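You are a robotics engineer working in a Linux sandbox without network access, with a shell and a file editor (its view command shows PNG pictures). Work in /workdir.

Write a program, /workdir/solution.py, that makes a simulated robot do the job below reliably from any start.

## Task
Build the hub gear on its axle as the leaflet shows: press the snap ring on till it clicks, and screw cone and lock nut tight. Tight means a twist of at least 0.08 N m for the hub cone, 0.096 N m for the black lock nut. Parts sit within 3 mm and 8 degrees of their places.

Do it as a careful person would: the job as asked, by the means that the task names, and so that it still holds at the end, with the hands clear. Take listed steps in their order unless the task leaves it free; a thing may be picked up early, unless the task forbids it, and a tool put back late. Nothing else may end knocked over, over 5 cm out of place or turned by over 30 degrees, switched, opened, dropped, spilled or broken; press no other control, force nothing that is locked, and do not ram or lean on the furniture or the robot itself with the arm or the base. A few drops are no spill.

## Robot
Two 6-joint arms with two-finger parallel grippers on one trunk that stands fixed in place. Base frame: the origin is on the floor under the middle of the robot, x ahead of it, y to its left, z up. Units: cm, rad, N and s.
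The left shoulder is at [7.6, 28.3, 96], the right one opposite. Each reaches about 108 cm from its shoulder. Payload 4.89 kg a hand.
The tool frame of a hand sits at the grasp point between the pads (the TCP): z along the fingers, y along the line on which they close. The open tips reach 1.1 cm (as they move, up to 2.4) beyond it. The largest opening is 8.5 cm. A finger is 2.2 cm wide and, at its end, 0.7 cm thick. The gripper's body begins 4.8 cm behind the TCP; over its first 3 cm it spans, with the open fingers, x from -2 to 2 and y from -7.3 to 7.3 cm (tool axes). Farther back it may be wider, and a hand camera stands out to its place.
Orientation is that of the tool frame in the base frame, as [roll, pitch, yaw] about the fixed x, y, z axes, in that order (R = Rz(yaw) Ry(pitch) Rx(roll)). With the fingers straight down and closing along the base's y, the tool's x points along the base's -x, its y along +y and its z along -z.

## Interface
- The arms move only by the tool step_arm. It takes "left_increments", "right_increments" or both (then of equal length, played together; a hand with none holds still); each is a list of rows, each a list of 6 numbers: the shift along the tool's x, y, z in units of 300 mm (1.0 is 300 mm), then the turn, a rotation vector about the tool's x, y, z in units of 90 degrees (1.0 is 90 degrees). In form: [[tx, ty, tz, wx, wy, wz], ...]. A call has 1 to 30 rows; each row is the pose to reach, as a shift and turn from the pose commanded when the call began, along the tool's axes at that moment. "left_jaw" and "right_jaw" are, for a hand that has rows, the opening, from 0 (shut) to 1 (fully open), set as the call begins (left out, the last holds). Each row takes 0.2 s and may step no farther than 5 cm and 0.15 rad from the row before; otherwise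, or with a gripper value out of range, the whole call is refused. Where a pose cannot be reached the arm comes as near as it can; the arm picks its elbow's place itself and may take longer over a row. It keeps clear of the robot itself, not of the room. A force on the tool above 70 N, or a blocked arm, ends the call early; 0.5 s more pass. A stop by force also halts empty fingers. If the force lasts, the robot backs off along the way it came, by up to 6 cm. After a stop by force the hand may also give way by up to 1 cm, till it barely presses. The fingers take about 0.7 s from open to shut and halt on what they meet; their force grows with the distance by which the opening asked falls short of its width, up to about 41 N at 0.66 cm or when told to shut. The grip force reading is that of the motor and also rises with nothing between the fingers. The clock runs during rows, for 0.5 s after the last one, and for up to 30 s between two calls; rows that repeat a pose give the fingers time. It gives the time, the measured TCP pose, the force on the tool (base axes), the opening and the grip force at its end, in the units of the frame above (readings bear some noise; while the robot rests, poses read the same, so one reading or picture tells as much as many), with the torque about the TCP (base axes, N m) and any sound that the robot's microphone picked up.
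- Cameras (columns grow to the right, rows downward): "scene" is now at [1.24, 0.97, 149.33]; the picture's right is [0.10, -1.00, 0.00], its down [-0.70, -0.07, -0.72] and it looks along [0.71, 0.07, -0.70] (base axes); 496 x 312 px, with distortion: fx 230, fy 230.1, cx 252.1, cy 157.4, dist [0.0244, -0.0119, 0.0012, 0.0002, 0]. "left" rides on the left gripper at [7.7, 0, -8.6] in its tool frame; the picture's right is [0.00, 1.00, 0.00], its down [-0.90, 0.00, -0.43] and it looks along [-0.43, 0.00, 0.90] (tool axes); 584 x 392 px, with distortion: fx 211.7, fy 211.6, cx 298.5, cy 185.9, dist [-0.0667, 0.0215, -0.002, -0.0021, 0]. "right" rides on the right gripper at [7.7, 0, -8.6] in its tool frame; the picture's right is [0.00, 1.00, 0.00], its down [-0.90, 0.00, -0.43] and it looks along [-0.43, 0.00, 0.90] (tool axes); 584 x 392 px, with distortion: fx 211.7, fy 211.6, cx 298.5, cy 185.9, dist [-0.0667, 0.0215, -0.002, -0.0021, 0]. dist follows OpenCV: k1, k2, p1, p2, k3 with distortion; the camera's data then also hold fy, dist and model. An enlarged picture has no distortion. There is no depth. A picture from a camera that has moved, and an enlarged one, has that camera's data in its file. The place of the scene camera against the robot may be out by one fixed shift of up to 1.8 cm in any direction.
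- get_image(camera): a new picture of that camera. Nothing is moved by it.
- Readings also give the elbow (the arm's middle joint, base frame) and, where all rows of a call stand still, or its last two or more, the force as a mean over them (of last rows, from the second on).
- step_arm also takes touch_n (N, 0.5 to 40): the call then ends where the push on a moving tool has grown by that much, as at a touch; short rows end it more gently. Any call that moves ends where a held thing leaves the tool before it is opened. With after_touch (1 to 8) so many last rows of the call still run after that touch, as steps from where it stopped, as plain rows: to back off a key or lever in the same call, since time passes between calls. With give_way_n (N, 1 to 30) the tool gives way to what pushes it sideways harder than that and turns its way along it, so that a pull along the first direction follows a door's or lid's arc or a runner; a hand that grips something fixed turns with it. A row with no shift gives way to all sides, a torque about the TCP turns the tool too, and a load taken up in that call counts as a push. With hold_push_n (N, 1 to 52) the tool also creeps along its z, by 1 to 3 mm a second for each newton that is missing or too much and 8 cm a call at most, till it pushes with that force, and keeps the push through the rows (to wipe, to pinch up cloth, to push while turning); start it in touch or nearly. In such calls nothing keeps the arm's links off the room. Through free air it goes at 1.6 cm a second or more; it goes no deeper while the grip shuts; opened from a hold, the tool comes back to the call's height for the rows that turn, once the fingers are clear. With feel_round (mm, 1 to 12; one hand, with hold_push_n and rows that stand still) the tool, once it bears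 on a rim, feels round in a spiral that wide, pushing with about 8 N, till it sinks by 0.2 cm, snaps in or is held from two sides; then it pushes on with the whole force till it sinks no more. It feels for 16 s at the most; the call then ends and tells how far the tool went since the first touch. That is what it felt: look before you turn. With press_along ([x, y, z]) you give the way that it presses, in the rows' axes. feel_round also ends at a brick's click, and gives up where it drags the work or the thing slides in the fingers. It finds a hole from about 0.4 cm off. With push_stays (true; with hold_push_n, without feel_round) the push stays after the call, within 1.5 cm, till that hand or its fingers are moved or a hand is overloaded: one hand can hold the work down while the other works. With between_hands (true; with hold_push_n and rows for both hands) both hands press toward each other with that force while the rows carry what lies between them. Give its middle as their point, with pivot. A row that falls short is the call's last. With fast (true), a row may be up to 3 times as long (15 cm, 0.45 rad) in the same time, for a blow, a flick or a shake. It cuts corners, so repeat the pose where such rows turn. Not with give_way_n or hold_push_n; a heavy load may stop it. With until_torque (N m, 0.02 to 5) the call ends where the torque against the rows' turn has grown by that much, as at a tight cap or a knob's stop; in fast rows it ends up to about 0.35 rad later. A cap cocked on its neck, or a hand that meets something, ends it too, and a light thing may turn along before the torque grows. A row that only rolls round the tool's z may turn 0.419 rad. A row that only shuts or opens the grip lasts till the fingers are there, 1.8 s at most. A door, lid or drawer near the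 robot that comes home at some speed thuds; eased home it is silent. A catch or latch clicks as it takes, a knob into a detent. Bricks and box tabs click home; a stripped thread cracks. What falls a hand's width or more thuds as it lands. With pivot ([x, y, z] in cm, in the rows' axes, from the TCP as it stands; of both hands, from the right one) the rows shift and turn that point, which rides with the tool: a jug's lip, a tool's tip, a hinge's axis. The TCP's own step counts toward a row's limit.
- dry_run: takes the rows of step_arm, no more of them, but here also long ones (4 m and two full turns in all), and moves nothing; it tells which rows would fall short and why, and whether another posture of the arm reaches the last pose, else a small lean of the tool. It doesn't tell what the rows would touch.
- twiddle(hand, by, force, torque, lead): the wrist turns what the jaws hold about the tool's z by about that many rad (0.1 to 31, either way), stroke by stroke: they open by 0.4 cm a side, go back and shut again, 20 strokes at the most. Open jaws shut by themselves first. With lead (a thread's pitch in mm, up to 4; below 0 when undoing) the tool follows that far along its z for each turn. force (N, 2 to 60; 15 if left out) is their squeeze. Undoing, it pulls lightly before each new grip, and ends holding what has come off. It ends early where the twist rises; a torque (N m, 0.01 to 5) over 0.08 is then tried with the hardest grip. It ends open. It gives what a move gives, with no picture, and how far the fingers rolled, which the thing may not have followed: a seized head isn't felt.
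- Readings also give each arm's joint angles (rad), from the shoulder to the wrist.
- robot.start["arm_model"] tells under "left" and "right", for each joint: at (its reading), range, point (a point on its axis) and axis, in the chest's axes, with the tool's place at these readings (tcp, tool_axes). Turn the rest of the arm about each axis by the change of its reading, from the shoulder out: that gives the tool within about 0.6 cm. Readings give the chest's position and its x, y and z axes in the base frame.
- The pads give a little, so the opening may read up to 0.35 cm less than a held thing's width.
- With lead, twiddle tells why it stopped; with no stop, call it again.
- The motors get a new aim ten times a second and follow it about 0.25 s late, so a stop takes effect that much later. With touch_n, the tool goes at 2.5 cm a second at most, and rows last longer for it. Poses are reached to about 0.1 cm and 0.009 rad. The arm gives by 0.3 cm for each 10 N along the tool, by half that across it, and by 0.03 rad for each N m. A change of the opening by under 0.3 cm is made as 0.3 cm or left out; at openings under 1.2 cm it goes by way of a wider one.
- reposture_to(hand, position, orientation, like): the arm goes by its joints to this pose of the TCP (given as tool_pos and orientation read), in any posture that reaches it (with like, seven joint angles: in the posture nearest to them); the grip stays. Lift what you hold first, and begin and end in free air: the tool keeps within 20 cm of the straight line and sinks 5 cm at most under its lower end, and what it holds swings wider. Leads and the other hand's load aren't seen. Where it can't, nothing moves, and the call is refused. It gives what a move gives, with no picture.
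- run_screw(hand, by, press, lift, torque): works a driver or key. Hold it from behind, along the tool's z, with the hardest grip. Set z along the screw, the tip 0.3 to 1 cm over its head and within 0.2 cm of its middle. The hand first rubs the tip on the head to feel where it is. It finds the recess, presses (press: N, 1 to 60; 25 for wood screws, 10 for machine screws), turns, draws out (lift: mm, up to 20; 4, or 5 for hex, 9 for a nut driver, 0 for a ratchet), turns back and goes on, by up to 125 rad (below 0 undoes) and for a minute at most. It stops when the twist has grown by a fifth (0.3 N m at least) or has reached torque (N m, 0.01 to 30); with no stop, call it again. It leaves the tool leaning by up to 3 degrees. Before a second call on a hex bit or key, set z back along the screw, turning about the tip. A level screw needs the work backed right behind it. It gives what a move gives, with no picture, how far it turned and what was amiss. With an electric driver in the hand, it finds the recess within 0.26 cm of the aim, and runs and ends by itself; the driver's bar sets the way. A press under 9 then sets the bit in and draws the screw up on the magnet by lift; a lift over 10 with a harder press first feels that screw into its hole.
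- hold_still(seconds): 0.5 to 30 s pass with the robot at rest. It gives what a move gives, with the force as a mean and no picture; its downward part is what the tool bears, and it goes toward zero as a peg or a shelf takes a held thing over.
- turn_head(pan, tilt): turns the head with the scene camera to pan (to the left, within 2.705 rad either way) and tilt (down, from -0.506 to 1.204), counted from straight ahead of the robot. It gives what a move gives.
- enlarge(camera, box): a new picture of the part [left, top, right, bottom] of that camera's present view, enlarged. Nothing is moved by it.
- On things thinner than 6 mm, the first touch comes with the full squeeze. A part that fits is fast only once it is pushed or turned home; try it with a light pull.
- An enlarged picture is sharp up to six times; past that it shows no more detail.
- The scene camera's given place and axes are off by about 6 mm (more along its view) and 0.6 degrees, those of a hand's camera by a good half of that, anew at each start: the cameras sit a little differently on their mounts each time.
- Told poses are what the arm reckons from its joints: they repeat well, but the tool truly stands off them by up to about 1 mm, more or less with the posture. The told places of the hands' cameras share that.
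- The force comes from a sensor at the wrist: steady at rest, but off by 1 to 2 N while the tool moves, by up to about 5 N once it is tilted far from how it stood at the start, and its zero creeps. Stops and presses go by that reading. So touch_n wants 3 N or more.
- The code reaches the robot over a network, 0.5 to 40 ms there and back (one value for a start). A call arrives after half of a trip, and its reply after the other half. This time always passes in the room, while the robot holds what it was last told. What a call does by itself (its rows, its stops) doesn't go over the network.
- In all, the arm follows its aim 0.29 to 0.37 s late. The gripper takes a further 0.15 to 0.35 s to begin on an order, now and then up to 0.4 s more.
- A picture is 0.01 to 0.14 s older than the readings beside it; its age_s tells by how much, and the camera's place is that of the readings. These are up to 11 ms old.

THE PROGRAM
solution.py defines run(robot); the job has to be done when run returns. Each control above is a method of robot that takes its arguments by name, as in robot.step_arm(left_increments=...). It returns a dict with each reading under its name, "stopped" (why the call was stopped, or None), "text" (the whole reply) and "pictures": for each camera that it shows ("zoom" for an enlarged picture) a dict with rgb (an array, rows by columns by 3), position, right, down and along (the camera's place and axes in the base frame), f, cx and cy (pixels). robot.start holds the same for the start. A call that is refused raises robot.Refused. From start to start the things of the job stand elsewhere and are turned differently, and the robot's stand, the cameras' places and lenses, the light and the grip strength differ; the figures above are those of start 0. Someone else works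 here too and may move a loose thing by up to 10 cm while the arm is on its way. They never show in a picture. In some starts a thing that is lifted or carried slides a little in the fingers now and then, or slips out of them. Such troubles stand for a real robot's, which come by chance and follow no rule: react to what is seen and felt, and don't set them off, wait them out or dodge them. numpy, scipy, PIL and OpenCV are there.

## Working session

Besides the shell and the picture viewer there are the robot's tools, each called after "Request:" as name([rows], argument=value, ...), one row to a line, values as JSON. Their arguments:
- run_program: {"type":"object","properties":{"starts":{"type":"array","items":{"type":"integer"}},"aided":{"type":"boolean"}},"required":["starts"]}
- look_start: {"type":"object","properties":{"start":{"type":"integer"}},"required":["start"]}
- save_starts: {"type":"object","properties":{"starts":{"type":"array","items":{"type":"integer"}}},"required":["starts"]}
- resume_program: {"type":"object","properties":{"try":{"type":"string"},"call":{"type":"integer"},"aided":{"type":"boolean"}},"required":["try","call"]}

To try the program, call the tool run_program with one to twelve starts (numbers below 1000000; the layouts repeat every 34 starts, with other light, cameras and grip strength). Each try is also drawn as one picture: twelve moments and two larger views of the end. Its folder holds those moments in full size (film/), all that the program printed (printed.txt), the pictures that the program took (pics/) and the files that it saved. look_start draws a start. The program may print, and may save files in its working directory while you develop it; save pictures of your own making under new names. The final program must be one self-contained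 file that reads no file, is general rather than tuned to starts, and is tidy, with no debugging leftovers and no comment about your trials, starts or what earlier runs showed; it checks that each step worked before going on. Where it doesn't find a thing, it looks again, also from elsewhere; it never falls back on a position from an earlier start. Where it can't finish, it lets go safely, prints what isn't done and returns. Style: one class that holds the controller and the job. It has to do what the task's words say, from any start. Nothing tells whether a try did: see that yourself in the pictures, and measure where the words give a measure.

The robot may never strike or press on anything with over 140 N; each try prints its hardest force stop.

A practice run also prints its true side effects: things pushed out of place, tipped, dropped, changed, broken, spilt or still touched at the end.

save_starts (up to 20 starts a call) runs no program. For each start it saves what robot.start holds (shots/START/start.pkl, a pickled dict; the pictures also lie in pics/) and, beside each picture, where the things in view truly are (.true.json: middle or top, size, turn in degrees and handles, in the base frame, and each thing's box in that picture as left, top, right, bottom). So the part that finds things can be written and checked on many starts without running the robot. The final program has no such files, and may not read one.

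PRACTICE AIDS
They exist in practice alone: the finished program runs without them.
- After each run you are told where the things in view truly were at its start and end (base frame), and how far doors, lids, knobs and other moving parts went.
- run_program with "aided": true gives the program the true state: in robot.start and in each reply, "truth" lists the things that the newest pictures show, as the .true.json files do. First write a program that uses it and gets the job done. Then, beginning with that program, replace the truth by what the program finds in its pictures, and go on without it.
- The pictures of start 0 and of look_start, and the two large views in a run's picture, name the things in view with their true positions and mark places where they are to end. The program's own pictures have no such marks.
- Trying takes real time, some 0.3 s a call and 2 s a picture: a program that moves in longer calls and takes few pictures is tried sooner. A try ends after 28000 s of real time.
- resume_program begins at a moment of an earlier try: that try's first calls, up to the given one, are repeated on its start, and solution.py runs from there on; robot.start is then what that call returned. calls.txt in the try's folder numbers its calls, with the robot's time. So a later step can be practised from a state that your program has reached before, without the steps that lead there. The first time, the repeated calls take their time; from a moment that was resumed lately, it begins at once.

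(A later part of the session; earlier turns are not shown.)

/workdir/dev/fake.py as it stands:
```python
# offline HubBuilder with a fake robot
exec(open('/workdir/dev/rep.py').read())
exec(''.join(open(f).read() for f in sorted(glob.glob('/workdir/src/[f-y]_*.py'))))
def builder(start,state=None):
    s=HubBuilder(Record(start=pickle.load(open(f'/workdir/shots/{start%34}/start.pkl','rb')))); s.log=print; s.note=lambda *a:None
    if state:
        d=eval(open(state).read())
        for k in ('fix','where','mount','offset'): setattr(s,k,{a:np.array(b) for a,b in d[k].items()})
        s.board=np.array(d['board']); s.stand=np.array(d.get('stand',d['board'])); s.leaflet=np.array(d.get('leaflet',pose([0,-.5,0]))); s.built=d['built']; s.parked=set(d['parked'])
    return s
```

Request:
run_program(starts=[30,31,32,33,138,142,144,150,155,159,161,165])

```text
start 30: the program ran to its end; ended at 1669 s after 644 calls; force stops 0; side effects: none; picture: runs/030_start30/film.png
truly, at the start (base frame, cm): planet carrier middle [92.1, -5.6, 76.6], turned -103.0 degrees; sun gear middle [94.2, 0.4, 76.1], turned -103.0 degrees; planet gear middle [78.2, -5.2, 76.1], turned -103.0 degrees; planet gear middle [79.3, -0.3, 76.1], turned -103.0 degrees; planet gear middle [80.4, 4.6, 76.1], turned -103.0 degrees; planet gear middle [81.5, 9.4, 76.1], turned -103.0 degrees; carrier plate middle [84.9, -4.7, 76.4], turned -103.0 degrees; gear ring middle [104.2, 12.2, 75.1], turned 169.0 degrees; clutch middle [87.1, 2.3, 76.2], turned -103.0 degrees; clutch spring middle [96.3, 12.7, 75.9], turned -42.0 degrees; spring collar middle [85.3, 14.0, 76.2], turned -103.0 degrees; ball ring middle [87.1, -26.2, 75.9], turned -103.0 degrees; ball cage middle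 [85.5, -34.8, 76.3], turned -103.0 degrees; driver middle [83.3, -43.0, 76.3], turned -103.0 degrees; hub sprocket middle [76.9, -25.1, 76.1], turned -103.0 degrees; lock washer middle [70.1, -35.1, 76.2], turned -103.0 degrees
truly, at the end (base frame, cm): planet carrier middle [86.3, -15.3, 80.8], turned -106.0 degrees; planet gear middle [87.7, -14.6, 81.0], turned -106.0 degrees; planet gear middle [85.5, -14.0, 81.0], turned -174.0 degrees; planet gear middle [84.9, -16.1, 81.0], turned -83.0 degrees; planet gear middle [87.1, -16.7, 81.0], turned 165.0 degrees; carrier plate middle [86.3, -15.3, 81.9], turned -106.0 degrees; gear ring middle [86.3, -15.3, 81.6], turned 79.0 degrees; clutch spring middle [86.3, -15.3, 84.0], turned -145.0 degrees; spring collar middle [86.3, -15.3, 84.9], turned -50.0 degrees; ball ring middle [86.4, -15.3, 83.0], turned -100.0 degrees; ball cage middle [86.4, -15.3, 83.5], turned -83.0 degrees; driver middle [86.3, -15.3, 84.4], turned -88.0 degrees; hub sprocket middle [86.3, -15.3, 84.5], turned -80.0 degrees; lock washer middle [86.3, -15.3, 86.6], turned -88.0 degrees; snap ring middle [86.3, -15.3, 85.2], turned -103.0 degrees; hub cone middle [86.3, -15.3, 85.8], turned -38.0 degrees
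gear ring: the gear ring slipped out of the fingers
The hub is built.

start 31: the program ran to its end; ended at 1505 s after 618 calls; force stops 0; side effects: none; picture: runs/030_start31/film.png
truly, at the start (base frame, cm): planet carrier middle [83.0, 26.3, 76.6], turned -85.0 degrees; sun gear middle [83.2, 32.7, 76.1], turned -85.0 degrees; planet gear middle [69.6, 22.5, 76.1], turned -85.0 degrees; planet gear middle [69.2, 27.5, 76.1], turned -85.0 degrees; planet gear middle [68.8, 32.5, 76.1], turned -85.0 degrees; planet gear middle [68.4, 37.5, 76.1], turned -85.0 degrees; carrier plate middle [75.8, 25.0, 76.4], turned -85.0 degrees; gear ring middle [81.1, 41.5, 76.3], turned -85.0 degrees; clutch middle [75.8, 32.3, 76.2], turned -85.0 degrees; clutch spring middle [75.7, 48.6, 74.7], turned -69.0 degrees; spring collar middle [70.6, 43.0, 76.2], turned -85.0 degrees; ball ring middle [84.5, 5.2, 75.9], turned -85.0 degrees; ball cage middle [85.5, -3.6, 76.3], turned -85.0 degrees; driver middle [92.6, -15.1, 75.5], turned -6.0 degrees; hub sprocket middle [74.4, 3.1, 76.1], turned -85.0 degrees; lock washer middle [71.0, -8.5, 76.2], turned -85.0 degrees
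truly, at the end (base frame, cm): planet carrier middle [80.5, 15.3, 80.8], turned -86.0 degrees; sun gear middle [80.4, 15.3, 81.0], turned -98.0 degrees; planet gear middle [81.5, 16.5, 81.0], turned -41.0 degrees; planet gear middle [79.3, 16.3, 81.0], turned -107.0 degrees; planet gear middle [79.4, 14.1, 81.0], turned -18.0 degrees; planet gear middle [81.7, 14.2, 81.0], turned -131.0 degrees; carrier plate middle [80.4, 15.2, 81.9], turned -86.0 degrees; gear ring middle [80.5, 15.2, 81.6], turned -101.0 degrees; clutch middle [80.4, 15.3, 82.8], turned -86.0 degrees; clutch spring middle [80.4, 15.3, 84.0], turned -157.0 degrees; spring collar middle [80.4, 15.2, 84.9], turned -101.0 degrees; ball ring middle [80.6, 15.2, 83.0], turned -15.0 degrees; driver middle [80.5, 15.3, 84.4], turned 70.0 degrees; hub sprocket middle [80.6, 15.3, 84.5], turned -62.0 degrees; lock washer middle [80.4, 15.3, 86.6], turned -71.0 degrees; snap ring middle [80.5, 15.3, 85.2], turned -85.0 degrees
ball ring: it slipped out of the fingers
The hub is built.

start 32: the program ran to its end; ended at 1452 s after 592 calls; force stops 0; side effects: none; picture: runs/030_start32/film.png
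truly, at the start (base frame, cm): planet carrier middle [86.3, 27.0, 76.6], turned -79.0 degrees; sun gear middle [85.8, 33.3, 76.1], turned -79.0 degrees; planet gear middle [73.3, 21.8, 76.1], turned -79.0 degrees; planet gear middle [72.4, 26.7, 76.1], turned -79.0 degrees; planet gear middle [71.4, 31.6, 76.1], turned -79.0 degrees; planet gear middle [70.5, 36.5, 76.1], turned -79.0 degrees; carrier plate middle [79.2, 24.9, 76.4], turned -79.0 degrees; gear ring middle [90.3, 46.0, 75.1], turned -51.0 degrees; clutch middle [78.4, 32.2, 76.2], turned -79.0 degrees; clutch spring middle [76.4, 45.7, 75.9], turned 180.0 degrees; spring collar middle [72.1, 42.2, 76.2], turned -79.0 degrees; ball ring middle [74.2, 12.6, 75.9], turned -88.0 degrees; ball cage middle [91.9, -2.5, 76.3], turned -79.0 degrees; driver middle [99.4, -14.0, 75.8], turned 165.0 degrees; hub sprocket middle [80.2, 3.0, 76.1], turned -79.0 degrees; lock washer middle [78.0, -8.9, 76.2], turned -79.0 degrees
truly, at the end (base frame, cm): planet carrier middle [84.9, 15.7, 80.8], turned -82.0 degrees; sun gear middle [84.9, 15.7, 81.0], turned -91.0 degrees; planet gear middle [85.8, 17.0, 81.0], turned -11.0 degrees; planet gear middle [83.6, 16.7, 81.0], turned -103.0 degrees; planet gear middle [83.9, 14.5, 81.0], turned -37.0 degrees; planet gear middle [86.1, 14.7, 81.0], turned -127.0 degrees; carrier plate middle [84.8, 15.7, 81.9], turned -82.0 degrees; gear ring middle [84.9, 15.7, 81.6], turned -66.0 degrees; clutch middle [84.8, 15.7, 82.8], turned -82.0 degrees; clutch spring middle [84.9, 15.7, 84.0], turned 159.0 degrees; spring collar middle [84.8, 15.7, 84.9], turned -94.0 degrees; ball ring middle [84.8, 15.7, 83.0], turned -73.0 degrees; ball cage middle [84.9, 15.7,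 83.5], turned -137.0 degrees; driver middle [84.9, 15.7, 84.4], turned -137.0 degrees; hub sprocket middle [84.9, 15.7, 84.5], turned -79.0 degrees; lock washer middle [84.8, 15.7, 86.6], turned -65.0 degrees
The hub is built.

start 33: the program ran to its end; ended at 3276 s after 1322 calls; force stops 0; side effects: none; picture: runs/030_start33/film.png
truly, at the start (base frame, cm): planet carrier middle [94.6, -13.7, 76.6], turned -103.0 degrees; sun gear middle [96.7, -7.7, 76.1], turned -103.0 degrees; planet gear middle [80.7, -13.3, 76.1], turned -103.0 degrees; planet gear middle [81.8, -8.4, 76.1], turned -103.0 degrees; planet gear middle [82.9, -3.5, 76.1], turned -103.0 degrees; planet gear middle [84.0, 1.3, 76.1], turned -103.0 degrees; carrier plate middle [87.4, -12.7, 76.4], turned -103.0 degrees; gear ring middle [76.9, -21.1, 76.3], turned -53.0 degrees; clutch middle [89.6, -5.8, 76.2], turned -103.0 degrees; clutch spring middle [91.3, 9.8, 74.7], turned 44.0 degrees; spring collar middle [87.8, 5.9, 76.2], turned -103.0 degrees; ball ring middle [89.7, -34.3, 75.9], turned -103.0 degrees; ball cage middle [88.0, -42.9, 76.3], turned -103.0 degrees; driver middle [85.9, -51.1, 76.3], turned -103.0 degrees; hub sprocket middle [79.5, -33.2, 76.1], turned -103.0 degrees; lock washer middle [72.7, -43.3, 76.2], turned -103.0 degrees
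truly, at the end (base frame, cm): sun gear middle [88.9, -23.5, 81.0], turned -13.0 degrees; planet gear middle [87.5, -24.3, 81.0], turned -80.0 degrees; planet gear middle [89.6, -24.8, 81.0], turned -13.0 degrees; gear ring middle [88.9, -23.4, 81.6], turned -53.0 degrees; clutch middle [88.8, -23.4, 82.8], turned -103.0 degrees; clutch spring middle [88.9, -23.5, 84.0], turned 74.0 degrees; ball ring middle [88.9, -23.5, 83.0], turned -102.0 degrees; ball cage middle [88.9, -23.4, 83.5], turned -82.0 degrees; driver middle [88.8, -23.4, 84.4], turned -88.0 degrees; hub sprocket middle [88.8, -23.4, 84.5], turned -80.0 degrees; lock washer middle [72.7, -43.3, 76.2], turned -103.0 degrees; snap ring middle [89.1, -23.6, 85.5], turned -104.0 degrees; hub cone middle [93.6, -55.9, 74.6], turned -152.0 degrees; black lock nut middle [72.4, -49.0, 76.1], turned -103.0 degrees; spinner middle [72.1, -63.6, 76.2], turned -103.0 degrees; cog middle [71.5, -70.7, 76.2], turned -103.0 degrees
snap ring: it slipped out of the fingers
snap ring: the snap ring does not sit right
snap ring: the snap ring is not to be found
snap ring: the snap ring is not to be found
snap ring: the snap ring is not to be found
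snap ring: the snap ring is not to be found
snap ring: the snap ring is not to be found
snap ring: the snap ring is not to be found
snap ring: the snap ring is not to be found
snap ring: the snap ring is not to be found
Stopped: the snap ring could not be fitted. Not done: snap ring, hub cone, lock washer, lock nut.

start 138: the program ran to its end; ended at 1470 s after 595 calls; force stops 0; side effects: none; picture: runs/030_start138/film.png
truly, at the start (base frame, cm): planet carrier middle [84.5, 21.7, 76.6], turned -81.0 degrees; sun gear middle [84.2, 28.0, 76.1], turned -81.0 degrees; planet gear middle [71.4, 16.8, 76.1], turned -81.0 degrees; planet gear middle [70.6, 21.7, 76.1], turned -81.0 degrees; planet gear middle [69.8, 26.7, 76.1], turned -81.0 degrees; planet gear middle [69.0, 31.6, 76.1], turned -81.0 degrees; carrier plate middle [77.4, 19.8, 76.4], turned -81.0 degrees; gear ring middle [85.3, 40.0, 76.3], turned -38.0 degrees; clutch middle [76.8, 27.1, 76.2], turned -81.0 degrees; clutch spring middle [78.7, 31.1, 75.9], turned -143.0 degrees; spring collar middle [70.8, 37.3, 76.2], turned -81.0 degrees; ball ring middle [87.6, 0.7, 75.9], turned -81.0 degrees; ball cage middle [89.3, -8.0, 76.3], turned -81.0 degrees; driver middle [96.3, -14.4, 75.7], turned -107.0 degrees; hub sprocket middle [77.7, -2.1, 76.1], turned -81.0 degrees; lock washer middle [75.2, -14.0, 76.2], turned -81.0 degrees
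truly, at the end (base frame, cm): planet carrier middle [82.8, 10.4, 80.8], turned -82.0 degrees; sun gear middle [82.8, 10.4, 81.0], turned -106.0 degrees; planet gear middle [83.7, 11.7, 81.0], turned -36.0 degrees; planet gear middle [81.5, 11.3, 81.0], turned -104.0 degrees; planet gear middle [81.8, 9.2, 81.0], turned -14.0 degrees; planet gear middle [84.1, 9.5, 81.0], turned -129.0 degrees; carrier plate middle [82.8, 10.4, 81.9], turned -81.0 degrees; gear ring middle [82.8, 10.3, 81.6], turned -53.0 degrees; clutch middle [82.8, 10.4, 82.8], turned -81.0 degrees; clutch spring middle [82.8, 10.4, 84.0], turned -155.0 degrees; spring collar middle [82.8, 10.4, 84.9], turned -96.0 degrees; ball ring middle [82.9, 10.4, 83.0], turned -66.0 degrees; driver middle [82.8, 10.4, 84.4], turned -35.0 degrees; hub sprocket middle [82.8, 10.4, 84.5], turned -81.0 degrees; lock washer middle [82.8, 10.4, 86.6], turned -50.0 degrees; snap ring middle [82.8, 10.4, 85.2], turned -81.0 degrees
The hub is built.

start 142: the program ran to its end; ended at 1619 s after 640 calls; force stops 0; side effects: none; picture: runs/030_start142/film.png
truly, at the start (base frame, cm): planet carrier middle [93.1, 27.2, 76.6], turned -85.0 degrees; sun gear middle [93.2, 33.5, 76.1], turned -85.0 degrees; planet gear middle [79.7, 23.3, 76.1], turned -85.0 degrees; planet gear middle [79.2, 28.2, 76.1], turned -85.0 degrees; planet gear middle [78.8, 33.2, 76.1], turned -85.0 degrees; planet gear middle [78.3, 38.2, 76.1], turned -85.0 degrees; carrier plate middle [85.9, 25.8, 76.4], turned -85.0 degrees; gear ring middle [91.0, 42.4, 76.3], turned -85.0 degrees; clutch middle [85.8, 33.2, 76.2], turned -85.0 degrees; spring collar middle [80.5, 43.7, 76.2], turned -85.0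 degrees; ball ring middle [94.7, 6.1, 75.9], turned -85.0 degrees; ball cage middle [95.8, -2.7, 76.3], turned -85.0 degrees; driver middle [100.2, -12.7, 76.3], turned -135.0 degrees; hub sprocket middle [84.7, 3.9, 76.1], turned -85.0 degrees; lock washer middle [81.3, -7.7, 76.2], turned -85.0 degrees; snap ring middle [87.3, -5.2, 76.2], turned -85.0 degrees
truly, at the end (base frame, cm): planet carrier middle [90.6, 16.1, 80.8], turned -86.0 degrees; sun gear middle [90.6, 16.1, 81.0], turned -128.0 degrees; planet gear middle [91.6, 17.3, 81.0], turned -41.0 degrees; planet gear middle [89.4, 17.2, 81.0], turned -108.0 degrees; planet gear middle [89.6, 15.0, 81.0], turned -19.0 degrees; planet gear middle [91.8, 15.1, 81.0], turned -131.0 degrees; carrier plate middle [90.6, 16.1, 81.9], turned -86.0 degrees; gear ring middle [90.7, 16.1, 81.6], turned -100.0 degrees; clutch middle [90.6, 16.1, 82.8], turned -86.0 degrees; spring collar middle [90.6, 16.1, 84.9], turned -104.0 degrees; ball ring middle [90.7, 16.1, 83.0], turned -131.0 degrees; ball cage middle [90.7, 16.1, 83.5], turned -125.0 degrees; driver middle [90.7, 16.1, 84.4], turned -150.0 degrees; hub sprocket middle [90.8, 16.1, 84.5], turned -63.0 degrees; lock washer middle [90.6, 16.1, 86.6], turned -72.0 degrees; snap ring middle [90.7, 16.1, 85.2], turned -83.0 degrees
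clutch spring: the clutch spring could not be taken to the axle as it lay
ball ring: the ball ring slipped out of the fingers
The hub is built.

start 144: the program ran to its end; ended at 1508 s after 601 calls; force stops 0; side effects: none; picture: runs/030_start144/film.png
truly, at the start (base frame, cm): planet carrier middle [87.8, -6.0, 76.6], turned -98.0 degrees; sun gear middle [89.3, 0.1, 76.1], turned -98.0 degrees; planet gear middle [73.8, -6.8, 76.1], turned -98.0 degrees; planet gear middle [74.5, -1.8, 76.1], turned -98.0 degrees; planet gear middle [75.2, 3.1, 76.1], turned -98.0 degrees; planet gear middle [75.9, 8.1, 76.1], turned -98.0 degrees; carrier plate middle [80.4, -5.7, 76.4], turned -98.0 degrees; gear ring middle [95.2, 8.8, 76.0], turned -107.0 degrees; clutch middle [82.0, 1.5, 76.2], turned -98.0 degrees; clutch spring middle [87.7, 6.2, 75.9], turned -104.0 degrees; spring collar middle [79.3, 13.0, 76.2], turned -98.0 degrees; ball ring middle [70.5, -15.7, 75.9], turned 76.0 degrees; ball cage middle [83.5, -35.7, 76.3], turned -98.0 degrees; driver middle [89.1, -48.1, 75.2], turned 30.0 degrees; hub sprocket middle [74.2, -26.7, 76.1], turned -98.0 degrees; lock washer middle [68.3, -37.3, 76.2], turned -98.0 degrees
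truly, at the end (base frame, cm): planet carrier middle [82.8, -16.2, 80.8], turned -96.0 degrees; sun gear middle [82.8, -16.2, 81.0], turned -116.0 degrees; planet gear middle [84.0, -15.2, 81.0], turned -96.0 degrees; planet gear middle [81.8, -15.0, 81.0], turned -164.0 degrees; planet gear middle [81.6, -17.2, 81.0], turned -73.0 degrees; planet gear middle [83.8, -17.4, 81.0], turned -6.0 degrees; gear ring middle [82.8, -16.1, 81.6], turned -138.0 degrees; clutch middle [82.8, -16.2, 82.8], turned -96.0 degrees; clutch spring middle [82.7, -16.2, 84.0], turned -156.0 degrees; spring collar middle [82.8, -16.2, 84.9], turned -112.0 degrees; ball ring middle [82.8, -16.0, 83.0], turned 79.0 degrees; ball cage middle [82.9, -16.1, 83.5], turned -78.0 degrees; driver middle [82.9, -16.2, 84.4], turned 44.0 degrees; hub sprocket middle [83.0, -16.2, 84.5], turned -75.0 degrees; lock washer middle [82.8, -16.2, 86.6], turned -83.0 degrees; snap ring middle [82.9, -16.2, 85.2], turned -97.0 degrees
The hub is built.

start 150: the program ran to its end; ended at 1744 s after 688 calls; force stops 0; side effects: none; picture: runs/030_start150/film.png
truly, at the start (base frame, cm): planet carrier middle [95.1, 24.5, 76.6], turned -84.0 degrees; sun gear middle [95.2, 30.8, 76.1], turned -84.0 degrees; planet gear middle [81.7, 20.5, 76.1], turned -84.0 degrees; planet gear middle [81.2, 25.4, 76.1], turned -84.0 degrees; planet gear middle [80.7, 30.4, 76.1], turned -84.0 degrees; planet gear middle [80.3, 35.4, 76.1], turned -84.0 degrees; carrier plate middle [87.9, 23.1, 76.4], turned -84.0 degrees; gear ring middle [100.3, 45.3, 75.1], turned 171.0 degrees; clutch middle [87.8, 30.4, 76.2], turned -84.0 degrees; clutch spring middle [78.6, 24.0, 75.9],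 turned 101.0 degrees; spring collar middle [82.4, 40.9, 76.2], turned -84.0 degrees; ball ring middle [81.0, 12.1, 75.9], turned 166.0 degrees; ball cage middle [98.1, -5.4, 76.3], turned -84.0 degrees; driver middle [106.5, -14.5, 75.2], turned 35.0 degrees; hub sprocket middle [86.9, 1.2, 76.1], turned -84.0 degrees; lock washer middle [83.6, -10.5, 76.2], turned -84.0 degrees
truly, at the end (base frame, cm): planet carrier middle [92.8, 13.4, 80.8], turned -86.0 degrees; sun gear middle [92.8, 13.4, 81.0], turned -116.0 degrees; planet gear middle [93.9, 14.6, 81.0], turned 162.0 degrees; planet gear middle [91.6, 14.5, 81.0], turned -108.0 degrees; planet gear middle [91.8, 12.3, 81.0], turned 139.0 degrees; planet gear middle [94.0, 12.4, 81.0], turned 49.0 degrees; carrier plate middle [92.8, 13.4, 81.9], turned -85.0 degrees; gear ring middle [92.9, 13.4, 81.6], turned 156.0 degrees; clutch middle [92.8, 13.4, 82.8], turned -85.0 degrees; clutch spring middle [92.8, 13.4, 84.0], turned 96.0 degrees; spring collar middle [92.8, 13.4, 84.9], turned -100.0 degrees; ball ring middle [92.9, 13.4, 83.0], turned 165.0 degrees; ball cage middle [92.9, 13.4, 83.5], turned -107.0 degrees; driver middle [92.9, 13.4, 84.4], turned 50.0 degrees; hub sprocket middle [93.0, 13.4, 84.5], turned 5.0 degrees; lock washer middle [92.8, 13.4, 86.6], turned -70.0 degrees
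hub cone: the hub cone does not run down its thread
hub cone: the hub cone is not tight
The hub is built.

start 155: the program ran to its end; ended at 33 s after 18 calls; force stops 0; side effects: none; picture: runs/030_start155/film.png
truly, at the start (base frame, cm): planet carrier middle [87.6, 39.4, 75.4], turned 136.0 degrees; sun gear middle [81.0, 26.9, 76.1], turned -85.0 degrees; planet gear middle [67.3, 16.7, 76.1], turned -85.0 degrees; planet gear middle [66.9, 21.7, 76.1], turned -85.0 degrees; planet gear middle [66.5, 26.7, 76.1], turned -85.0 degrees; planet gear middle [66.1, 31.7, 76.1], turned -85.0 degrees; carrier plate middle [73.6, 19.2, 76.4], turned -85.0 degrees; gear ring middle [78.9, 35.7, 76.3], turned -85.0 degrees; clutch middle [73.6, 26.6, 76.2], turned -85.0 degrees; clutch spring middle [67.5, 9.2, 75.9], turned -173.0 degrees; spring collar middle [68.4, 37.2, 76.2], turned -85.0 degrees; ball ring middle [82.2, -0.6, 75.9], turned -85.0 degrees; ball cage middle [83.2, -9.4, 76.3], turned -85.0 degrees; driver middle [90.9, -16.2, 75.2], turned 146.0 degrees; hub sprocket middle [72.1, -2.6, 76.1], turned -85.0 degrees; lock washer middle [68.6, -14.3, 76.2], turned -85.0 degrees
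truly, at the end (base frame, cm): planet carrier middle [87.6, 39.4, 75.4], turned 136.0 degrees; sun gear middle [81.0, 26.9, 76.1], turned -85.0 degrees; planet gear middle [67.3, 16.7, 76.1], turned -85.0 degrees; planet gear middle [66.9, 21.7, 76.1], turned -85.0 degrees; planet gear middle [66.5, 26.7, 76.1], turned -85.0 degrees; planet gear middle [66.1, 31.7, 76.1], turned -85.0 degrees; carrier plate middle [73.6, 19.2, 76.4], turned -85.0 degrees; gear ring middle [78.9, 35.7, 76.3], turned -85.0 degrees; clutch middle [73.6, 26.6, 76.2], turned -85.0 degrees; clutch spring middle [67.5, 9.2, 75.9], turned -173.0 degrees; spring collar middle [68.4, 37.2, 76.2], turned -85.0 degrees; ball ring middle [82.2, -0.6, 75.9], turned -85.0 degrees; ball cage middle [83.2, -9.4, 76.3], turned -85.0 degrees; driver middle [90.9, -16.2, 75.2], turned 146.0 degrees; hub sprocket middle [72.1, -2.6, 76.1], turned -85.0 degrees; lock washer middle [68.6, -14.3, 76.2], turned -85.0 degrees
Stopped: the parts are not on their pegs. Not done: planet carrier, sun gear, planet gear 1, planet gear 2, planet gear 3, planet gear 4, carrier plate, gear ring, clutch, clutch spring, spring collar, ball ring, ball cage, driver, hub sprocket, snap ring, hub cone, lock washer, lock nut.

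start 159: the program ran to its end; ended at 1533 s after 612 calls; force stops 0; side effects: none; picture: runs/030_start159/film.png
truly, at the start (base frame, cm): planet carrier middle [90.0, 27.5, 76.6], turned -76.0 degrees; sun gear middle [89.2, 33.8, 76.1], turned -76.0 degrees; planet gear middle [77.4, 21.6, 76.1], turned -76.0 degrees; planet gear middle [76.2, 26.5, 76.1], turned -76.0 degrees; planet gear middle [75.0, 31.3, 76.1], turned -76.0 degrees; planet gear middle [73.8, 36.2, 76.1], turned -76.0 degrees; carrier plate middle [83.1, 25.1, 76.4], turned -76.0 degrees; gear ring middle [85.7, 42.2, 76.3], turned -76.0 degrees; clutch middle [81.9, 32.3, 76.2], turned -76.0 degrees; clutch spring middle [70.7, 42.4, 75.9], turned 41.0 degrees; spring collar middle [75.1, 42.0, 76.2], turned -76.0 degrees; ball ring middle [94.8, 6.8, 75.9], turned -76.0 degrees; ball cage middle [97.1, -1.6, 76.3], turned -76.0 degrees; driver middle [106.4, -11.0, 75.2], turned 93.0 degrees; hub sprocket middle [85.1, 3.3, 76.1], turned -76.0 degrees; lock washer middle [83.6, -8.8, 76.2], turned -76.0 degrees
truly, at the end (base frame, cm): planet carrier middle [89.2, 16.2, 80.8], turned -77.0 degrees; planet gear middle [90.1, 17.5, 81.0], turned -32.0 degrees; planet gear middle [87.9, 17.0, 81.0], turned -99.0 degrees; planet gear middle [88.4, 14.8, 81.0], turned -10.0 degrees; planet gear middle [90.6, 15.3, 81.0], turned -122.0 degrees; carrier plate middle [89.2, 16.2, 81.9], turned -77.0 degrees; gear ring middle [89.2, 16.2, 81.6], turned -92.0 degrees; clutch spring middle [89.2, 16.2, 84.0], turned 34.0 degrees; spring collar middle [89.2, 16.2, 84.9], turned -92.0 degrees; ball ring middle [89.2, 16.1, 83.0], turned -61.0 degrees; ball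 cage middle [89.2, 16.1, 83.5], turned -76.0 degrees; driver middle [89.3, 16.1, 84.4], turned 109.0 degrees; hub sprocket middle [89.3, 16.2, 84.5], turned -73.0 degrees; lock washer middle [89.2, 16.2, 86.6], turned -46.0 degrees; snap ring middle [89.3, 16.1, 85.2], turned -76.0 degrees; hub cone middle [89.2, 16.2, 85.9], turned 51.0 degrees
ball cage: it slipped out of the fingers
The hub is built.

start 161: the program ran to its end; ended at 1754 s after 645 calls; force stops 0; side effects: none; picture: runs/030_start161/film.png
truly, at the start (base frame, cm): planet carrier middle [91.4, 7.7, 76.6], turned -88.0 degrees; sun gear middle [91.9, 14.0, 76.1], turned -88.0 degrees; planet gear middle [77.8, 4.6, 76.1], turned -88.0 degrees; planet gear middle [77.7, 9.6, 76.1], turned -88.0 degrees; planet gear middle [77.5, 14.6, 76.1], turned -88.0 degrees; planet gear middle [77.4, 19.6, 76.1], turned -88.0 degrees; carrier plate middle [84.1, 6.8, 76.4], turned -88.0 degrees; gear ring middle [98.1, 24.6, 75.1], turned 40.0 degrees; clutch middle [84.5, 14.1, 76.2], turned -88.0 degrees; clutch spring middle [77.3, 1.5, 75.9], turned -75.0 degrees; spring collar middle [79.9, 25.0, 76.2], turned -88.0 degrees; ball ring middle [91.7, -13.5, 75.9], turned -88.0 degrees; ball cage middle [92.3, -22.3, 76.3], turned -88.0 degrees; driver middle [99.7, -34.7, 75.2], turned 98.0 degrees; hub sprocket middle [81.6, -15.0, 76.1], turned -88.0 degrees; lock washer middle [77.5, -26.4, 76.2], turned -88.0 degrees
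truly, at the end (base frame, cm): planet carrier middle [88.2, -3.3, 80.8], turned -179.0 degrees; sun gear middle [88.2, -3.2, 81.0], turned -44.0 degrees; planet gear middle [89.4, -4.3, 81.0], turned 69.0 degrees; planet gear middle [89.3, -2.2, 81.0], turned -66.0 degrees; planet gear middle [87.1, -2.2, 81.0], turned -179.0 degrees; planet gear middle [87.1, -4.4, 81.0], turned -89.0 degrees; carrier plate middle [88.2, -3.2, 81.9], turned -89.0 degrees; gear ring middle [88.3, -3.2, 81.6], turned 109.0 degrees; clutch middle [88.2, -3.2, 82.8], turned 91.0 degrees; clutch spring middle [88.2, -3.3, 84.0], turned -67.0 degrees; spring collar middle [88.2, -3.3, 84.9], turned 47.0 degrees; ball ring middle [88.3, -3.2, 83.0], turned -88.0 degrees; ball cage middle [88.3, -3.3, 83.5], turned -68.0 degrees; driver middle [88.2, -3.3, 84.4], turned 113.0 degrees; hub sprocket middle [88.2, -3.3, 84.5], turned -66.0 degrees; lock washer middle [88.2, -3.3, 86.6], turned -73.0 degrees
gear ring: it slipped out of the fingers
The hub is built.

start 165: the program ran to its end; ended at 1933 s after 763 calls; force stops 0; side effects: none; picture: runs/030_start165/film.png
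truly, at the start (base frame, cm): planet carrier middle [86.7, 5.2, 76.6], turned -90.0 degrees; sun gear middle [87.4, 11.5, 76.1], turned -90.0 degrees; planet gear middle [73.0, 2.5, 76.1], turned -90.0 degrees; planet gear middle [73.0, 7.5, 76.1], turned -90.0 degrees; planet gear middle [73.0, 12.5, 76.1], turned -90.0 degrees; planet gear middle [73.0, 17.5, 76.1], turned -90.0 degrees; carrier plate middle [79.4, 4.5, 76.4], turned -90.0 degrees; gear ring middle [93.9, 20.3, 75.1], turned -76.0 degrees; clutch middle [80.0, 11.8, 76.2], turned -90.0 degrees; clutch spring middle [87.8, 23.4, 75.9], turned -34.0 degrees; spring collar middle [75.7, 22.8, 76.2], turned -90.0 degrees; ball ring middle [73.7, -4.3, 75.9], turned -54.0 degrees; ball cage middle [86.9, -24.8, 76.3], turned -90.0 degrees; driver middle [87.0, -37.6, 76.3], turned -21.0 degrees; hub sprocket middle [76.3, -17.2, 76.1], turned -90.0 degrees; lock washer middle [72.0, -28.5, 76.2], turned -90.0 degrees
truly, at the end (base frame, cm): planet carrier middle [83.3, -5.6, 80.8], turned -89.0 degrees; sun gear middle [83.3, -5.6, 81.0], turned -111.0 degrees; planet gear middle [84.4, -4.4, 81.0], turned -88.0 degrees; planet gear middle [82.2, -4.5, 81.0], turned -156.0 degrees; planet gear middle [82.2, -6.7, 81.0], turned -66.0 degrees; planet gear middle [84.4, -6.6, 81.0], turned 1.0 degrees; carrier plate middle [83.3, -5.5, 81.9], turned -89.0 degrees; gear ring middle [83.3, -5.5, 81.6], turned -76.0 degrees; clutch middle [83.3, -5.6, 82.8], turned -89.0 degrees; clutch spring middle [83.2, -5.5, 84.0], turned -124.0 degrees; spring collar middle [83.3, -5.6, 84.9], turned -120.0 degrees; ball ring middle [83.4, -5.5, 83.0], turned -55.0 degrees; ball cage middle [83.4, -5.5,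 83.5], turned -70.0 degrees; driver middle [83.4, -5.5, 84.4], turned -1.0 degrees; hub sprocket middle [83.4, -5.5, 84.5], turned -67.0 degrees; lock washer middle [83.3, -5.5, 86.6], turned -84.0 degrees
snap ring: it slipped out of the fingers
snap ring: the snap ring did not click
snap ring: the snap ring did not click
snap ring: the snap ring slipped out of the fingers
The hub is built.
```

```bash
cd /workdir
sed -n 1,150p src/g_sight.py; cat runs/030_start155/calls.txt | cut -c1-200; ls runs/030_start155 runs/030_start155/pics
```

```text
    # ------------------------------------------------------------ looking

    def camera_pose(self, hand, T):
        return T @ self.mount[hand] @ self.fix[hand]

    def enlarged(self, camera, where, point, radius):
        """An enlarged view, by a camera at that pose, of what lies within radius of a point."""
        lens = self.robot.start["pictures"][camera]
        size = np.array(lens["rgb"].shape[1::-1], float)
        x, y, depth = apply(inverse(where), point)
        flat = np.array([x, y]) / depth
        half = size / 2 * np.clip(2 * lens["f"] * radius * (1 + 0.6 * flat @ flat) / depth / size[1], 1 / 6, 1)
        middle = lens["f"] * flat * (1 + lens["dist"][0] * min(flat @ flat, 1)) + [lens["cx"], lens["cy"]]
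        middle = np.clip(middle, half, size - half)
        box = np.rint([*(middle - half), *(middle + half)]).astype(int).tolist()
        picture = self.order("enlarge", camera=camera, box=box)["pictures"]["zoom"]
        return make_view(picture, self.fix[camera], self.offset[camera])

    def look(self, hand, point, radius):
        view = self.enlarged(hand, self.camera_pose(hand, self.tool(hand)), point, radius)
        blind_fingers(view, self.tool(hand), self.opening(hand))
        return view

    def find_board(self):
        """Finds the board and its leaflet roughly, with the head's camera."""
        for pan in (self.reading["head pan, tilt"][0], 0.0, 0.35, -0.35):
            self.order("turn_head", pan=pan, tilt=0.7)
            picture = self.order("get_image", camera="scene")["pictures"]["scene"]
            view = make_view(picture, self.fix["scene"], self.offset["scene"])
            hits = [hit for x, y in grid(55, 111, -56, 56, 14.1) for yaw in np.radians(np.arange(-33, 34, 3))
                    for hit in slide(view, BOARD, pose([x, y, BENCH_HEIGHT + BOARD_THICKNESS], UP * yaw), 20)]
            slack = [5, 5, 0, 0, 0, 0.1]
            board = best(settle([view], BOARD, T, slack, reaches=WIDE) for _, T in ranked(hits)[:12])[1]
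            view = self.enlarged("scene", view.camera, apply(board, [6, 0, 8]), 30)
            score, self.board = settle([view], BOARD, board, slack, reaches=WIDE)
            leaflet = best(settle([view], LEAFLET, self.board @ pose([0, y, 0]), [2, 5, 0.5, 0, 0, 0.05], reaches=WIDE)
                           for y in range(-12, 13))[1]
            self.note("board", view, BOARD, self.board, score, (inverse(self.board) @ leaflet)[:3, 3])
            if score > 0.35:
                self.stand = self.board
                self.leaflet = pose([0, (inverse(self.board) @ leaflet)[1, 3], 0])
                return
        raise RuntimeError("the board with the kit is not in sight")

    def close_in(self, hand):
        """Corrects the board's pose by the parts on their pegs, seen from well above."""
        side = np.sign(self.arm[hand].base[1])
        for x, distance in ((-6, 34), (-9, 38), (-3, 31)):
            point = apply(self.board, [x, 19 * side, 0])
            self.view_from(hand, point, UP - 0.25 * self.board[:3, 0], distance, yaw_of(self.board))
            view = self.look(hand, point, 13)
            score, board = 0, self.board
            for span in (7, 2):
                score, board = best(locate([view], PEGGED, pose(point, UP * yaw) @ shifted(board, -point),
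                                           [2, 2, 1, 0, 0, 0.05], span) for yaw in np.linspace(-0.06, 0.06, 7))
            self.note("close", view, PEGGED, board, score, (inverse(self.board) @ board)[:3, 3])
            if score > 0.4:
                self.board = self.stand = board
                return
        raise RuntimeError("the parts are not on their pegs")

    def map_bench(self):
        """Finds the board and sets both hand cameras by it; gives their views."""
        for hand in HANDS:
            self.park(hand)
        self.find_board()
        self.close_in("right")
        views = self.survey("right")
        self.board = self.stand = self.calibrate("right", views)
        more = self.survey("left")
        self.offset["left"] = (self.board - self.calibrate("left", more))[:3, 3]
        self.aim["left"] = shifted(self.aim["left"], self.offset["left"])
        for view in more:
            view.camera = shifted(view.camera, self.offset["left"])
        self.find_leaflet(views + more)
        return views + more

    def find_leaflet(self, views):
        """Corrects the leaflet's pose by its lower edges and the frame that is printed along them."""
        rough = self.board @ self.leaflet
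        edges = apply(rough, LEAFLET_FOOT.edges[:, :3])
        views = [view for view in views if in_sight(view, project(view, edges)).mean() > 0.15]
        score, T = best(settle(views, LEAFLET_FOOT, rough @ pose([x, y, 0]), [1, 1, 0, 0, 0, 0.03], reaches=(16, *WIDE))
                        for x, y in grid(0, 0.8, -0.9, 0.5, 0.5))
        self.log("leaflet", score, len(views), (inverse(self.board) @ T)[:2, 3], yaw_of(inverse(self.board) @ T))
        if score > 0.3:
            self.leaflet = inverse(self.board) @ T

    def view_from(self, hand, point, toward, distance, heading=None, lean=None):
        """Moves an empty hand so that its camera sees a point from about that direction and distance."""
        points, boxes, now = self.obstacles(), self.hand_boxes(OPEN, 3.0), self.tool(hand)
        roll = self.posture(hand, now).roll
        inward = unit((self.arm[hand].base - point) * [1, 1, 0])
        choices = []
        for turn in np.radians(np.arange(-180, 180, 20)):
            for tilt in (-0.4, -0.2, 0, 0.2, 0.4, 0.6):
                T = facing(turn, -tilt)
                camera = self.camera_pose(hand, T)
                for farther, aslant in ((0, 0), (4, 0), (0, 0.25), (9, 0), (4, 0.25), (4, 0.5), (9, 0.5), (14, 0.3)):
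                    direction = unit(unit(toward) + aslant * inward)
                    x, y, depth = -direction @ camera[:3, :3]
                    if abs(x) > 0.5 * depth or not -0.6 * depth < y < (0.3 * depth - 0.8 * abs(x)):
                        continue
                    goal = shifted(T, point + direction * (distance + farther) - camera[:3, 3])
                    wish = (abs(self.posture(hand, goal).roll - roll) if heading is None
                            else 6 * abs(wrap(turn - heading)))
                    wish += abs(tilt) if lean is None else 8 * abs(tilt + lean)
                    choices.append((wish + 0.3 * farther + 8 * aslant + abs(x), len(choices), goal))
        for _, _, goal in sorted(choices):
            if (self.spare(hand, goal) > 0.8 and goal[2, 3] > self.board[2, 3] + 6
                    and self.is_free(hand, [goal], boxes, points, 2.5)):
                return self.travel(hand, goal, jaw=OPEN)
        raise RuntimeError(f"the {hand} camera cannot get a view")

    def survey(self, hand):
        """Views of a hand's half of the board, some with the hand turned and leaning."""
        side, views, mounts = np.sign(self.arm[hand].base[1]), [], []
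        spots = [(x, y * side, 0, None) for k, y in enumerate((30, 18, 6)) for x in (-11.5, -1.5, 8.5)[::(-1) ** k]]
        spots += [(x, y * side, heading * side, lean) for x, y, heading, lean in (
            (-7, 12, -0.5, 0.3), (-8, 20, -1.5, 0), (-7, 14, 0, -0.4),
            (-8, 22, 1.2, 0.2), (-7, 13, 1.8, 0), (-7, 18, 2.6, -0.4))]
        for x, y, heading, lean in spots:
            point = apply(self.board, [x, y, 0])
            camera = self.camera_pose(hand, facing(heading, lean or 0))
            try:
                if lean is None:
                    self.view_from(hand, point, UP, 24, yaw_of(self.board))
                else:
                    self.view_from(hand, point, 0.15 * camera[:3, 1] - camera[:3, 2], 17, heading, lean)
            except RuntimeError:
                continue
            views.append(self.look(hand, point, 7))
            mounts.append(inverse(self.tool(hand)) @ views[-1].told)
        if views:
            mean = np.mean(mounts, axis=0)
            self.mount[hand] = pose(mean[:3, 3], turn_of(mean))
        return views

    def calibrate(self, hand, views):
        """Finds how a hand's camera sits on its mount, from the parts on their pegs; gives the board's pose."""
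        seen = []
        for view in views:
            for p in LANDMARKS:
                top = UP * p.form.height
                if in_sight(view, project(view, apply(self.board @ p.home, [top])))[0]:
                    score, T = locate([view], p.form, self.board @ p.home, [0.3, 0.3, 0.5, 0, 0, 0], 1.5)
                    if score > 0.45:
                        seen.append((view, apply(p.home, top), project(view, apply(T, top))))
        if len(seen) < 10:
            raise RuntimeError(f"the {hand} camera does not show the parts on their pegs")
1 2.4 s step_arm
2 6.5 s step_arm
3 7.5 s turn_head
4 7.6 s get_image
5 8.2 s enlarge
6 9.4 s turn_head
7 9.5 s get_image
8 10.1 s enlarge
9 11.5 s turn_head
10 11.5 s get_image
11 12.1 s enlarge
12 16.9 s step_arm
13 16.9 s enlarge
14 21.4 s step_arm
15 21.4 s enlarge
16 25.9 s step_arm
17 25.9 s enlarge
18 33.0 s step_arm
runs/030_start155:
calls.txt
film
film.png
pics
printed.txt
solution.py

runs/030_start155/pics:
000_left.json
000_left.png
000_right.json
000_right.png
000_scene.json
000_scene.png
005_scene.json
005_scene.png
006_zoom.json
006_zoom.png
008_scene.json
008_scene.png
009_zoom.json
009_zoom.png
011_scene.json
011_scene.png
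012_zoom.json
012_zoom.png
015_zoom.json
015_zoom.png
017_zoom.json
017_zoom.png
020_zoom.json
020_zoom.png
```

```bash
cd /workdir && cat dev/off.py dev/mont.py dev/replay.py; P=runs/030_start155/pics; python3 dev/mont.py pics/m.png 3 1 0 $P/005_scene.png $P/008_scene.png $P/011_scene.png $P/006_zoom.png $P/009_zoom.png $P/012_zoom.png $P/015_zoom.png $P/017_zoom.png $P/020_zoom.png
```

```text
import glob,json,sys,os,time
for f in sorted(glob.glob('/workdir/src/[a-e]_*.py')): exec(compile(open(f).read(),f,'exec'))
np.set_printoptions(suppress=True,linewidth=170,precision=3)
def load(p,fix=np.eye(4)):
    d=json.load(open(p+'.json')); d['rgb']=cv2.imread(p+'.png')[:,:,::-1]
    v=make_view(d,fix,np.zeros(3)); v.meta=d; v.name=p.split('/')[-1]; return v
def draw(v,items,edges=False,scale=1,crop=None):
    im=cv2.resize(np.ascontiguousarray(v.rgb[:,:,::-1]),None,fx=scale,fy=scale,interpolation=cv2.INTER_CUBIC)
    P=lambda p:tuple(np.rint((p+.5)*scale-.5).astype(int))
    if edges:
        for p in v.points: cv2.circle(im,P(p),0,(255,255,0),-1)
    for form,T in items:
        _,uv,an=outline(v,form,inverse(v.camera)@T); _,ok=nearest_edges(v,uv,an,1.5)
        for p,o in zip(uv,ok): cv2.circle(im,P(p),1 if scale>1 else 0,(0,255,0) if o else (0,0,255),-1)
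    if crop:
        form,T=items[0]; m=apply(T,[0,0,form.height/2]); c=project(v,m)
        r=1.25*np.hypot(form.radius,form.height/2)*v.f/apply(inverse(v.camera),m)[2]
        k=crop/(2*r)
        im=cv2.warpAffine(np.ascontiguousarray(v.rgb[:,:,::-1]),np.array([[k,0,crop/2-k*c[0]],[0,k,crop/2-k*c[1]]]),(crop,crop),flags=cv2.INTER_LINEAR)
        for form,T in items:
            _,uv,an=outline(v,form,inverse(v.camera)@T); _,ok=nearest_edges(v,uv,an,1.5)
            for p,o in zip(uv,ok):
                q=np.rint((p-c)*k+crop/2).astype(int); cv2.rectangle(im,tuple(q),tuple(q+(crop>250)),(0,255,0) if o else (0,0,255),-1)
    return im
def tile(ims,cols,out='/workdir/pics/m.png',labels=None):
    H=max(i.shape[0] for i in ims);W=max(i.shape[1] for i in ims); rows=(len(ims)+cols-1)//cols
    o=np.zeros((rows*H,cols*W,3),np.uint8)
    for k,i in enumerate(ims):
        o[k//cols*H:k//cols*H+i.shape[0],k%cols*W:k%cols*W+i.shape[1]]=i
        if labels: cv2.putText(o,labels[k],(k%cols*W+2,k//cols*H+12),0,0.42,(0,255,255),1,cv2.LINE_AA)
    cv2.imwrite(out,o)
def ortho(v,T,half,size=440,grid=None,halfy=None):
    """plane z=0 of frame T; x up the page is T's x, right is -y"""
    hy=halfy or half; k=size/(2*half); W=int(2*hy*k)
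    a,b=np.meshgrid(hy-(np.arange(W)+.5)/k,half-(np.arange(size)+.5)/k)
    uv=project(v,apply(T,np.stack([b,a,0*a],-1))).astype(np.float32)
    g=cv2.remap(np.ascontiguousarray(v.rgb[:,:,::-1]),uv[...,0],uv[...,1],cv2.INTER_LINEAR)
    g=(255*(g/255.)**.75).astype(np.uint8)
    if grid:
        for t in np.arange(-int(hy/grid),int(hy/grid)+1)*grid:
            u=min(W-1,int((hy-t)*k)); g[::5,u]=(255,255,0); cv2.putText(g,'%g'%round(t,2),(u-8,size-3),0,.35,(255,255,255))
        for t in np.arange(-int(half/grid),int(half/grid)+1)*grid:
            u=min(size-1,int((half-t)*k)); g[u,::5]=(255,255,0); cv2.putText(g,'%g'%round(t,2),(0,u+4),0,.35,(255,255,255))
    return g
def tri(obs):
    A=np.zeros((3,3));b=np.zeros(3)
    for v,uv in obs:
        d=unit(v.camera[:3,:3]@np.r_[(np.array(uv)-v.centre)/v.f,1]); M=np.eye(3)-np.outer(d,d); A+=M; b+=M@v.camera[:3,3]
    return np.linalg.solve(A,b)
import pickle
def loadp(f):
    d=pickle.load(open(f,'rb')); rgb=cv2.imdecode(d['png'],1); pts,an=find_edges(rgb)
    v=Record(rgb=rgb,f=d['f'],centre=d['centre'],size=np.array(rgb.shape[1::-1]),told=d['told'],camera=d['camera'],points=pts,angles=an,blind=cv2.imdecode(d['blind'],0),screens=[(Record(**{'side_on':None,**a}),t) for a,t in d['screens']],trees={},maps={},name=os.path.basename(f)[:-4],meta=d)
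    return v,(Record(**{'side_on':None,**d['form']}) if d['form'] else None),d['T']
import cv2,numpy as np,sys
# usage: mont.py out cols scale rot files...
out,cols,scale,rot=sys.argv[1],int(sys.argv[2]),float(sys.argv[3]),int(sys.argv[4])
ims=[]
for f in sys.argv[5:]:
    i=cv2.imread(f)
    if rot: i=np.ascontiguousarray(i[::-1,::-1])
    i=cv2.resize(i,None,fx=scale,fy=scale,interpolation=cv2.INTER_CUBIC if scale>1 else cv2.INTER_AREA)
    cv2.putText(i,'/'.join(f.split('/')[-2:])[:-4],(3,12),0,0.42,(0,255,255),1,cv2.LINE_AA)
    ims.append(i)
H=max(i.shape[0] for i in ims);W=max(i.shape[1] for i in ims)
rows=(len(ims)+cols-1)//cols
o=np.zeros((rows*H,cols*W,3),np.uint8)
for k,i in enumerate(ims): o[k//cols*H:k//cols*H+i.shape[0],k%cols*W:k%cols*W+i.shape[1]]=i
cv2.imwrite(out,o)
exec(open('/workdir/dev/fake.py').read())
TRUE={20:(77.35,1.4,1),21:(86.7,-3.3,-9),22:(75.75,23.75,13),23:(89.25,16.1,14),24:(87.65,9.7,6),25:(88.2,-3.2,2),26:(90.8,13.9,8),27:(76.15,1.2,2),28:(76.3,-7.25,-6),29:(83.28,-5.5,0)}
def ol(points,z0=-.75):
    up,y=np.transpose(points); return np.column_stack([9.31+.577*z0+.5*up,y,z0+.866*up])
for k in map(int,sys.argv[1:]):
    d=f'/workdir/runs/027_start{k}'; s=builder(k); s.log=lambda *a:None
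    x,y,a=TRUE[k]; s.board=s.stand=pose([x,y,75.2],UP*np.radians(a))
    fs=sorted(glob.glob(d+'/pics/*_zoom.json'))[2:32]
    V=[load(f[:-5]) for f in fs]; side=np.array([apply(inverse(s.board),on_plane(v,v.size/2,75.2))[1] for v in V])
    n=np.flatnonzero(side>0)[0]
    for hand,W in (('right',V[:n]),('left',V[n:n+14])):
        for v in W: blind_fingers(v,v.told@inverse(s.mount[hand]),OPEN)
        b=s.calibrate(hand,W)
        if hand=='right': s.board=s.stand=b
        else:
            s.offset['left']=(s.board-b)[:3,3]
            for v in W: v.camera=shifted(v.camera,s.offset['left'])
    ib=inverse(s.board); L=shape([tube(0,0,0,0)],[path(ol([[0,-21],[29.7,-21],[29.7,21],[0,21]]),True,.8)])
    T=settle(V,L,s.board@pose([0,-.4,0]),[1,1,0,0,0,.03],reaches=(30,30,15,*WIDE))[1]
    s.leaflet=pose([0,-.4,0]); s.take_stock(V[:n+14])
    print(k,s.board[:3,3].round(2),(ib@T)[:2,3].round(2),round(yaw_of(ib@T),3),{n:s.spot_of(PART[n],s.where[n]).round(0).tolist() for n in LOOSE if n in s.where},flush=True)
    open(f'/workdir/data/state{k}.txt','w').write(repr(dict(**{n:{a:b.tolist() for a,b in getattr(s,n).items()} for n in ('fix','where','mount','offset')},board=s.board.tolist(),leaflet=s.leaflet.tolist(),built=[],parked=[])))
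```

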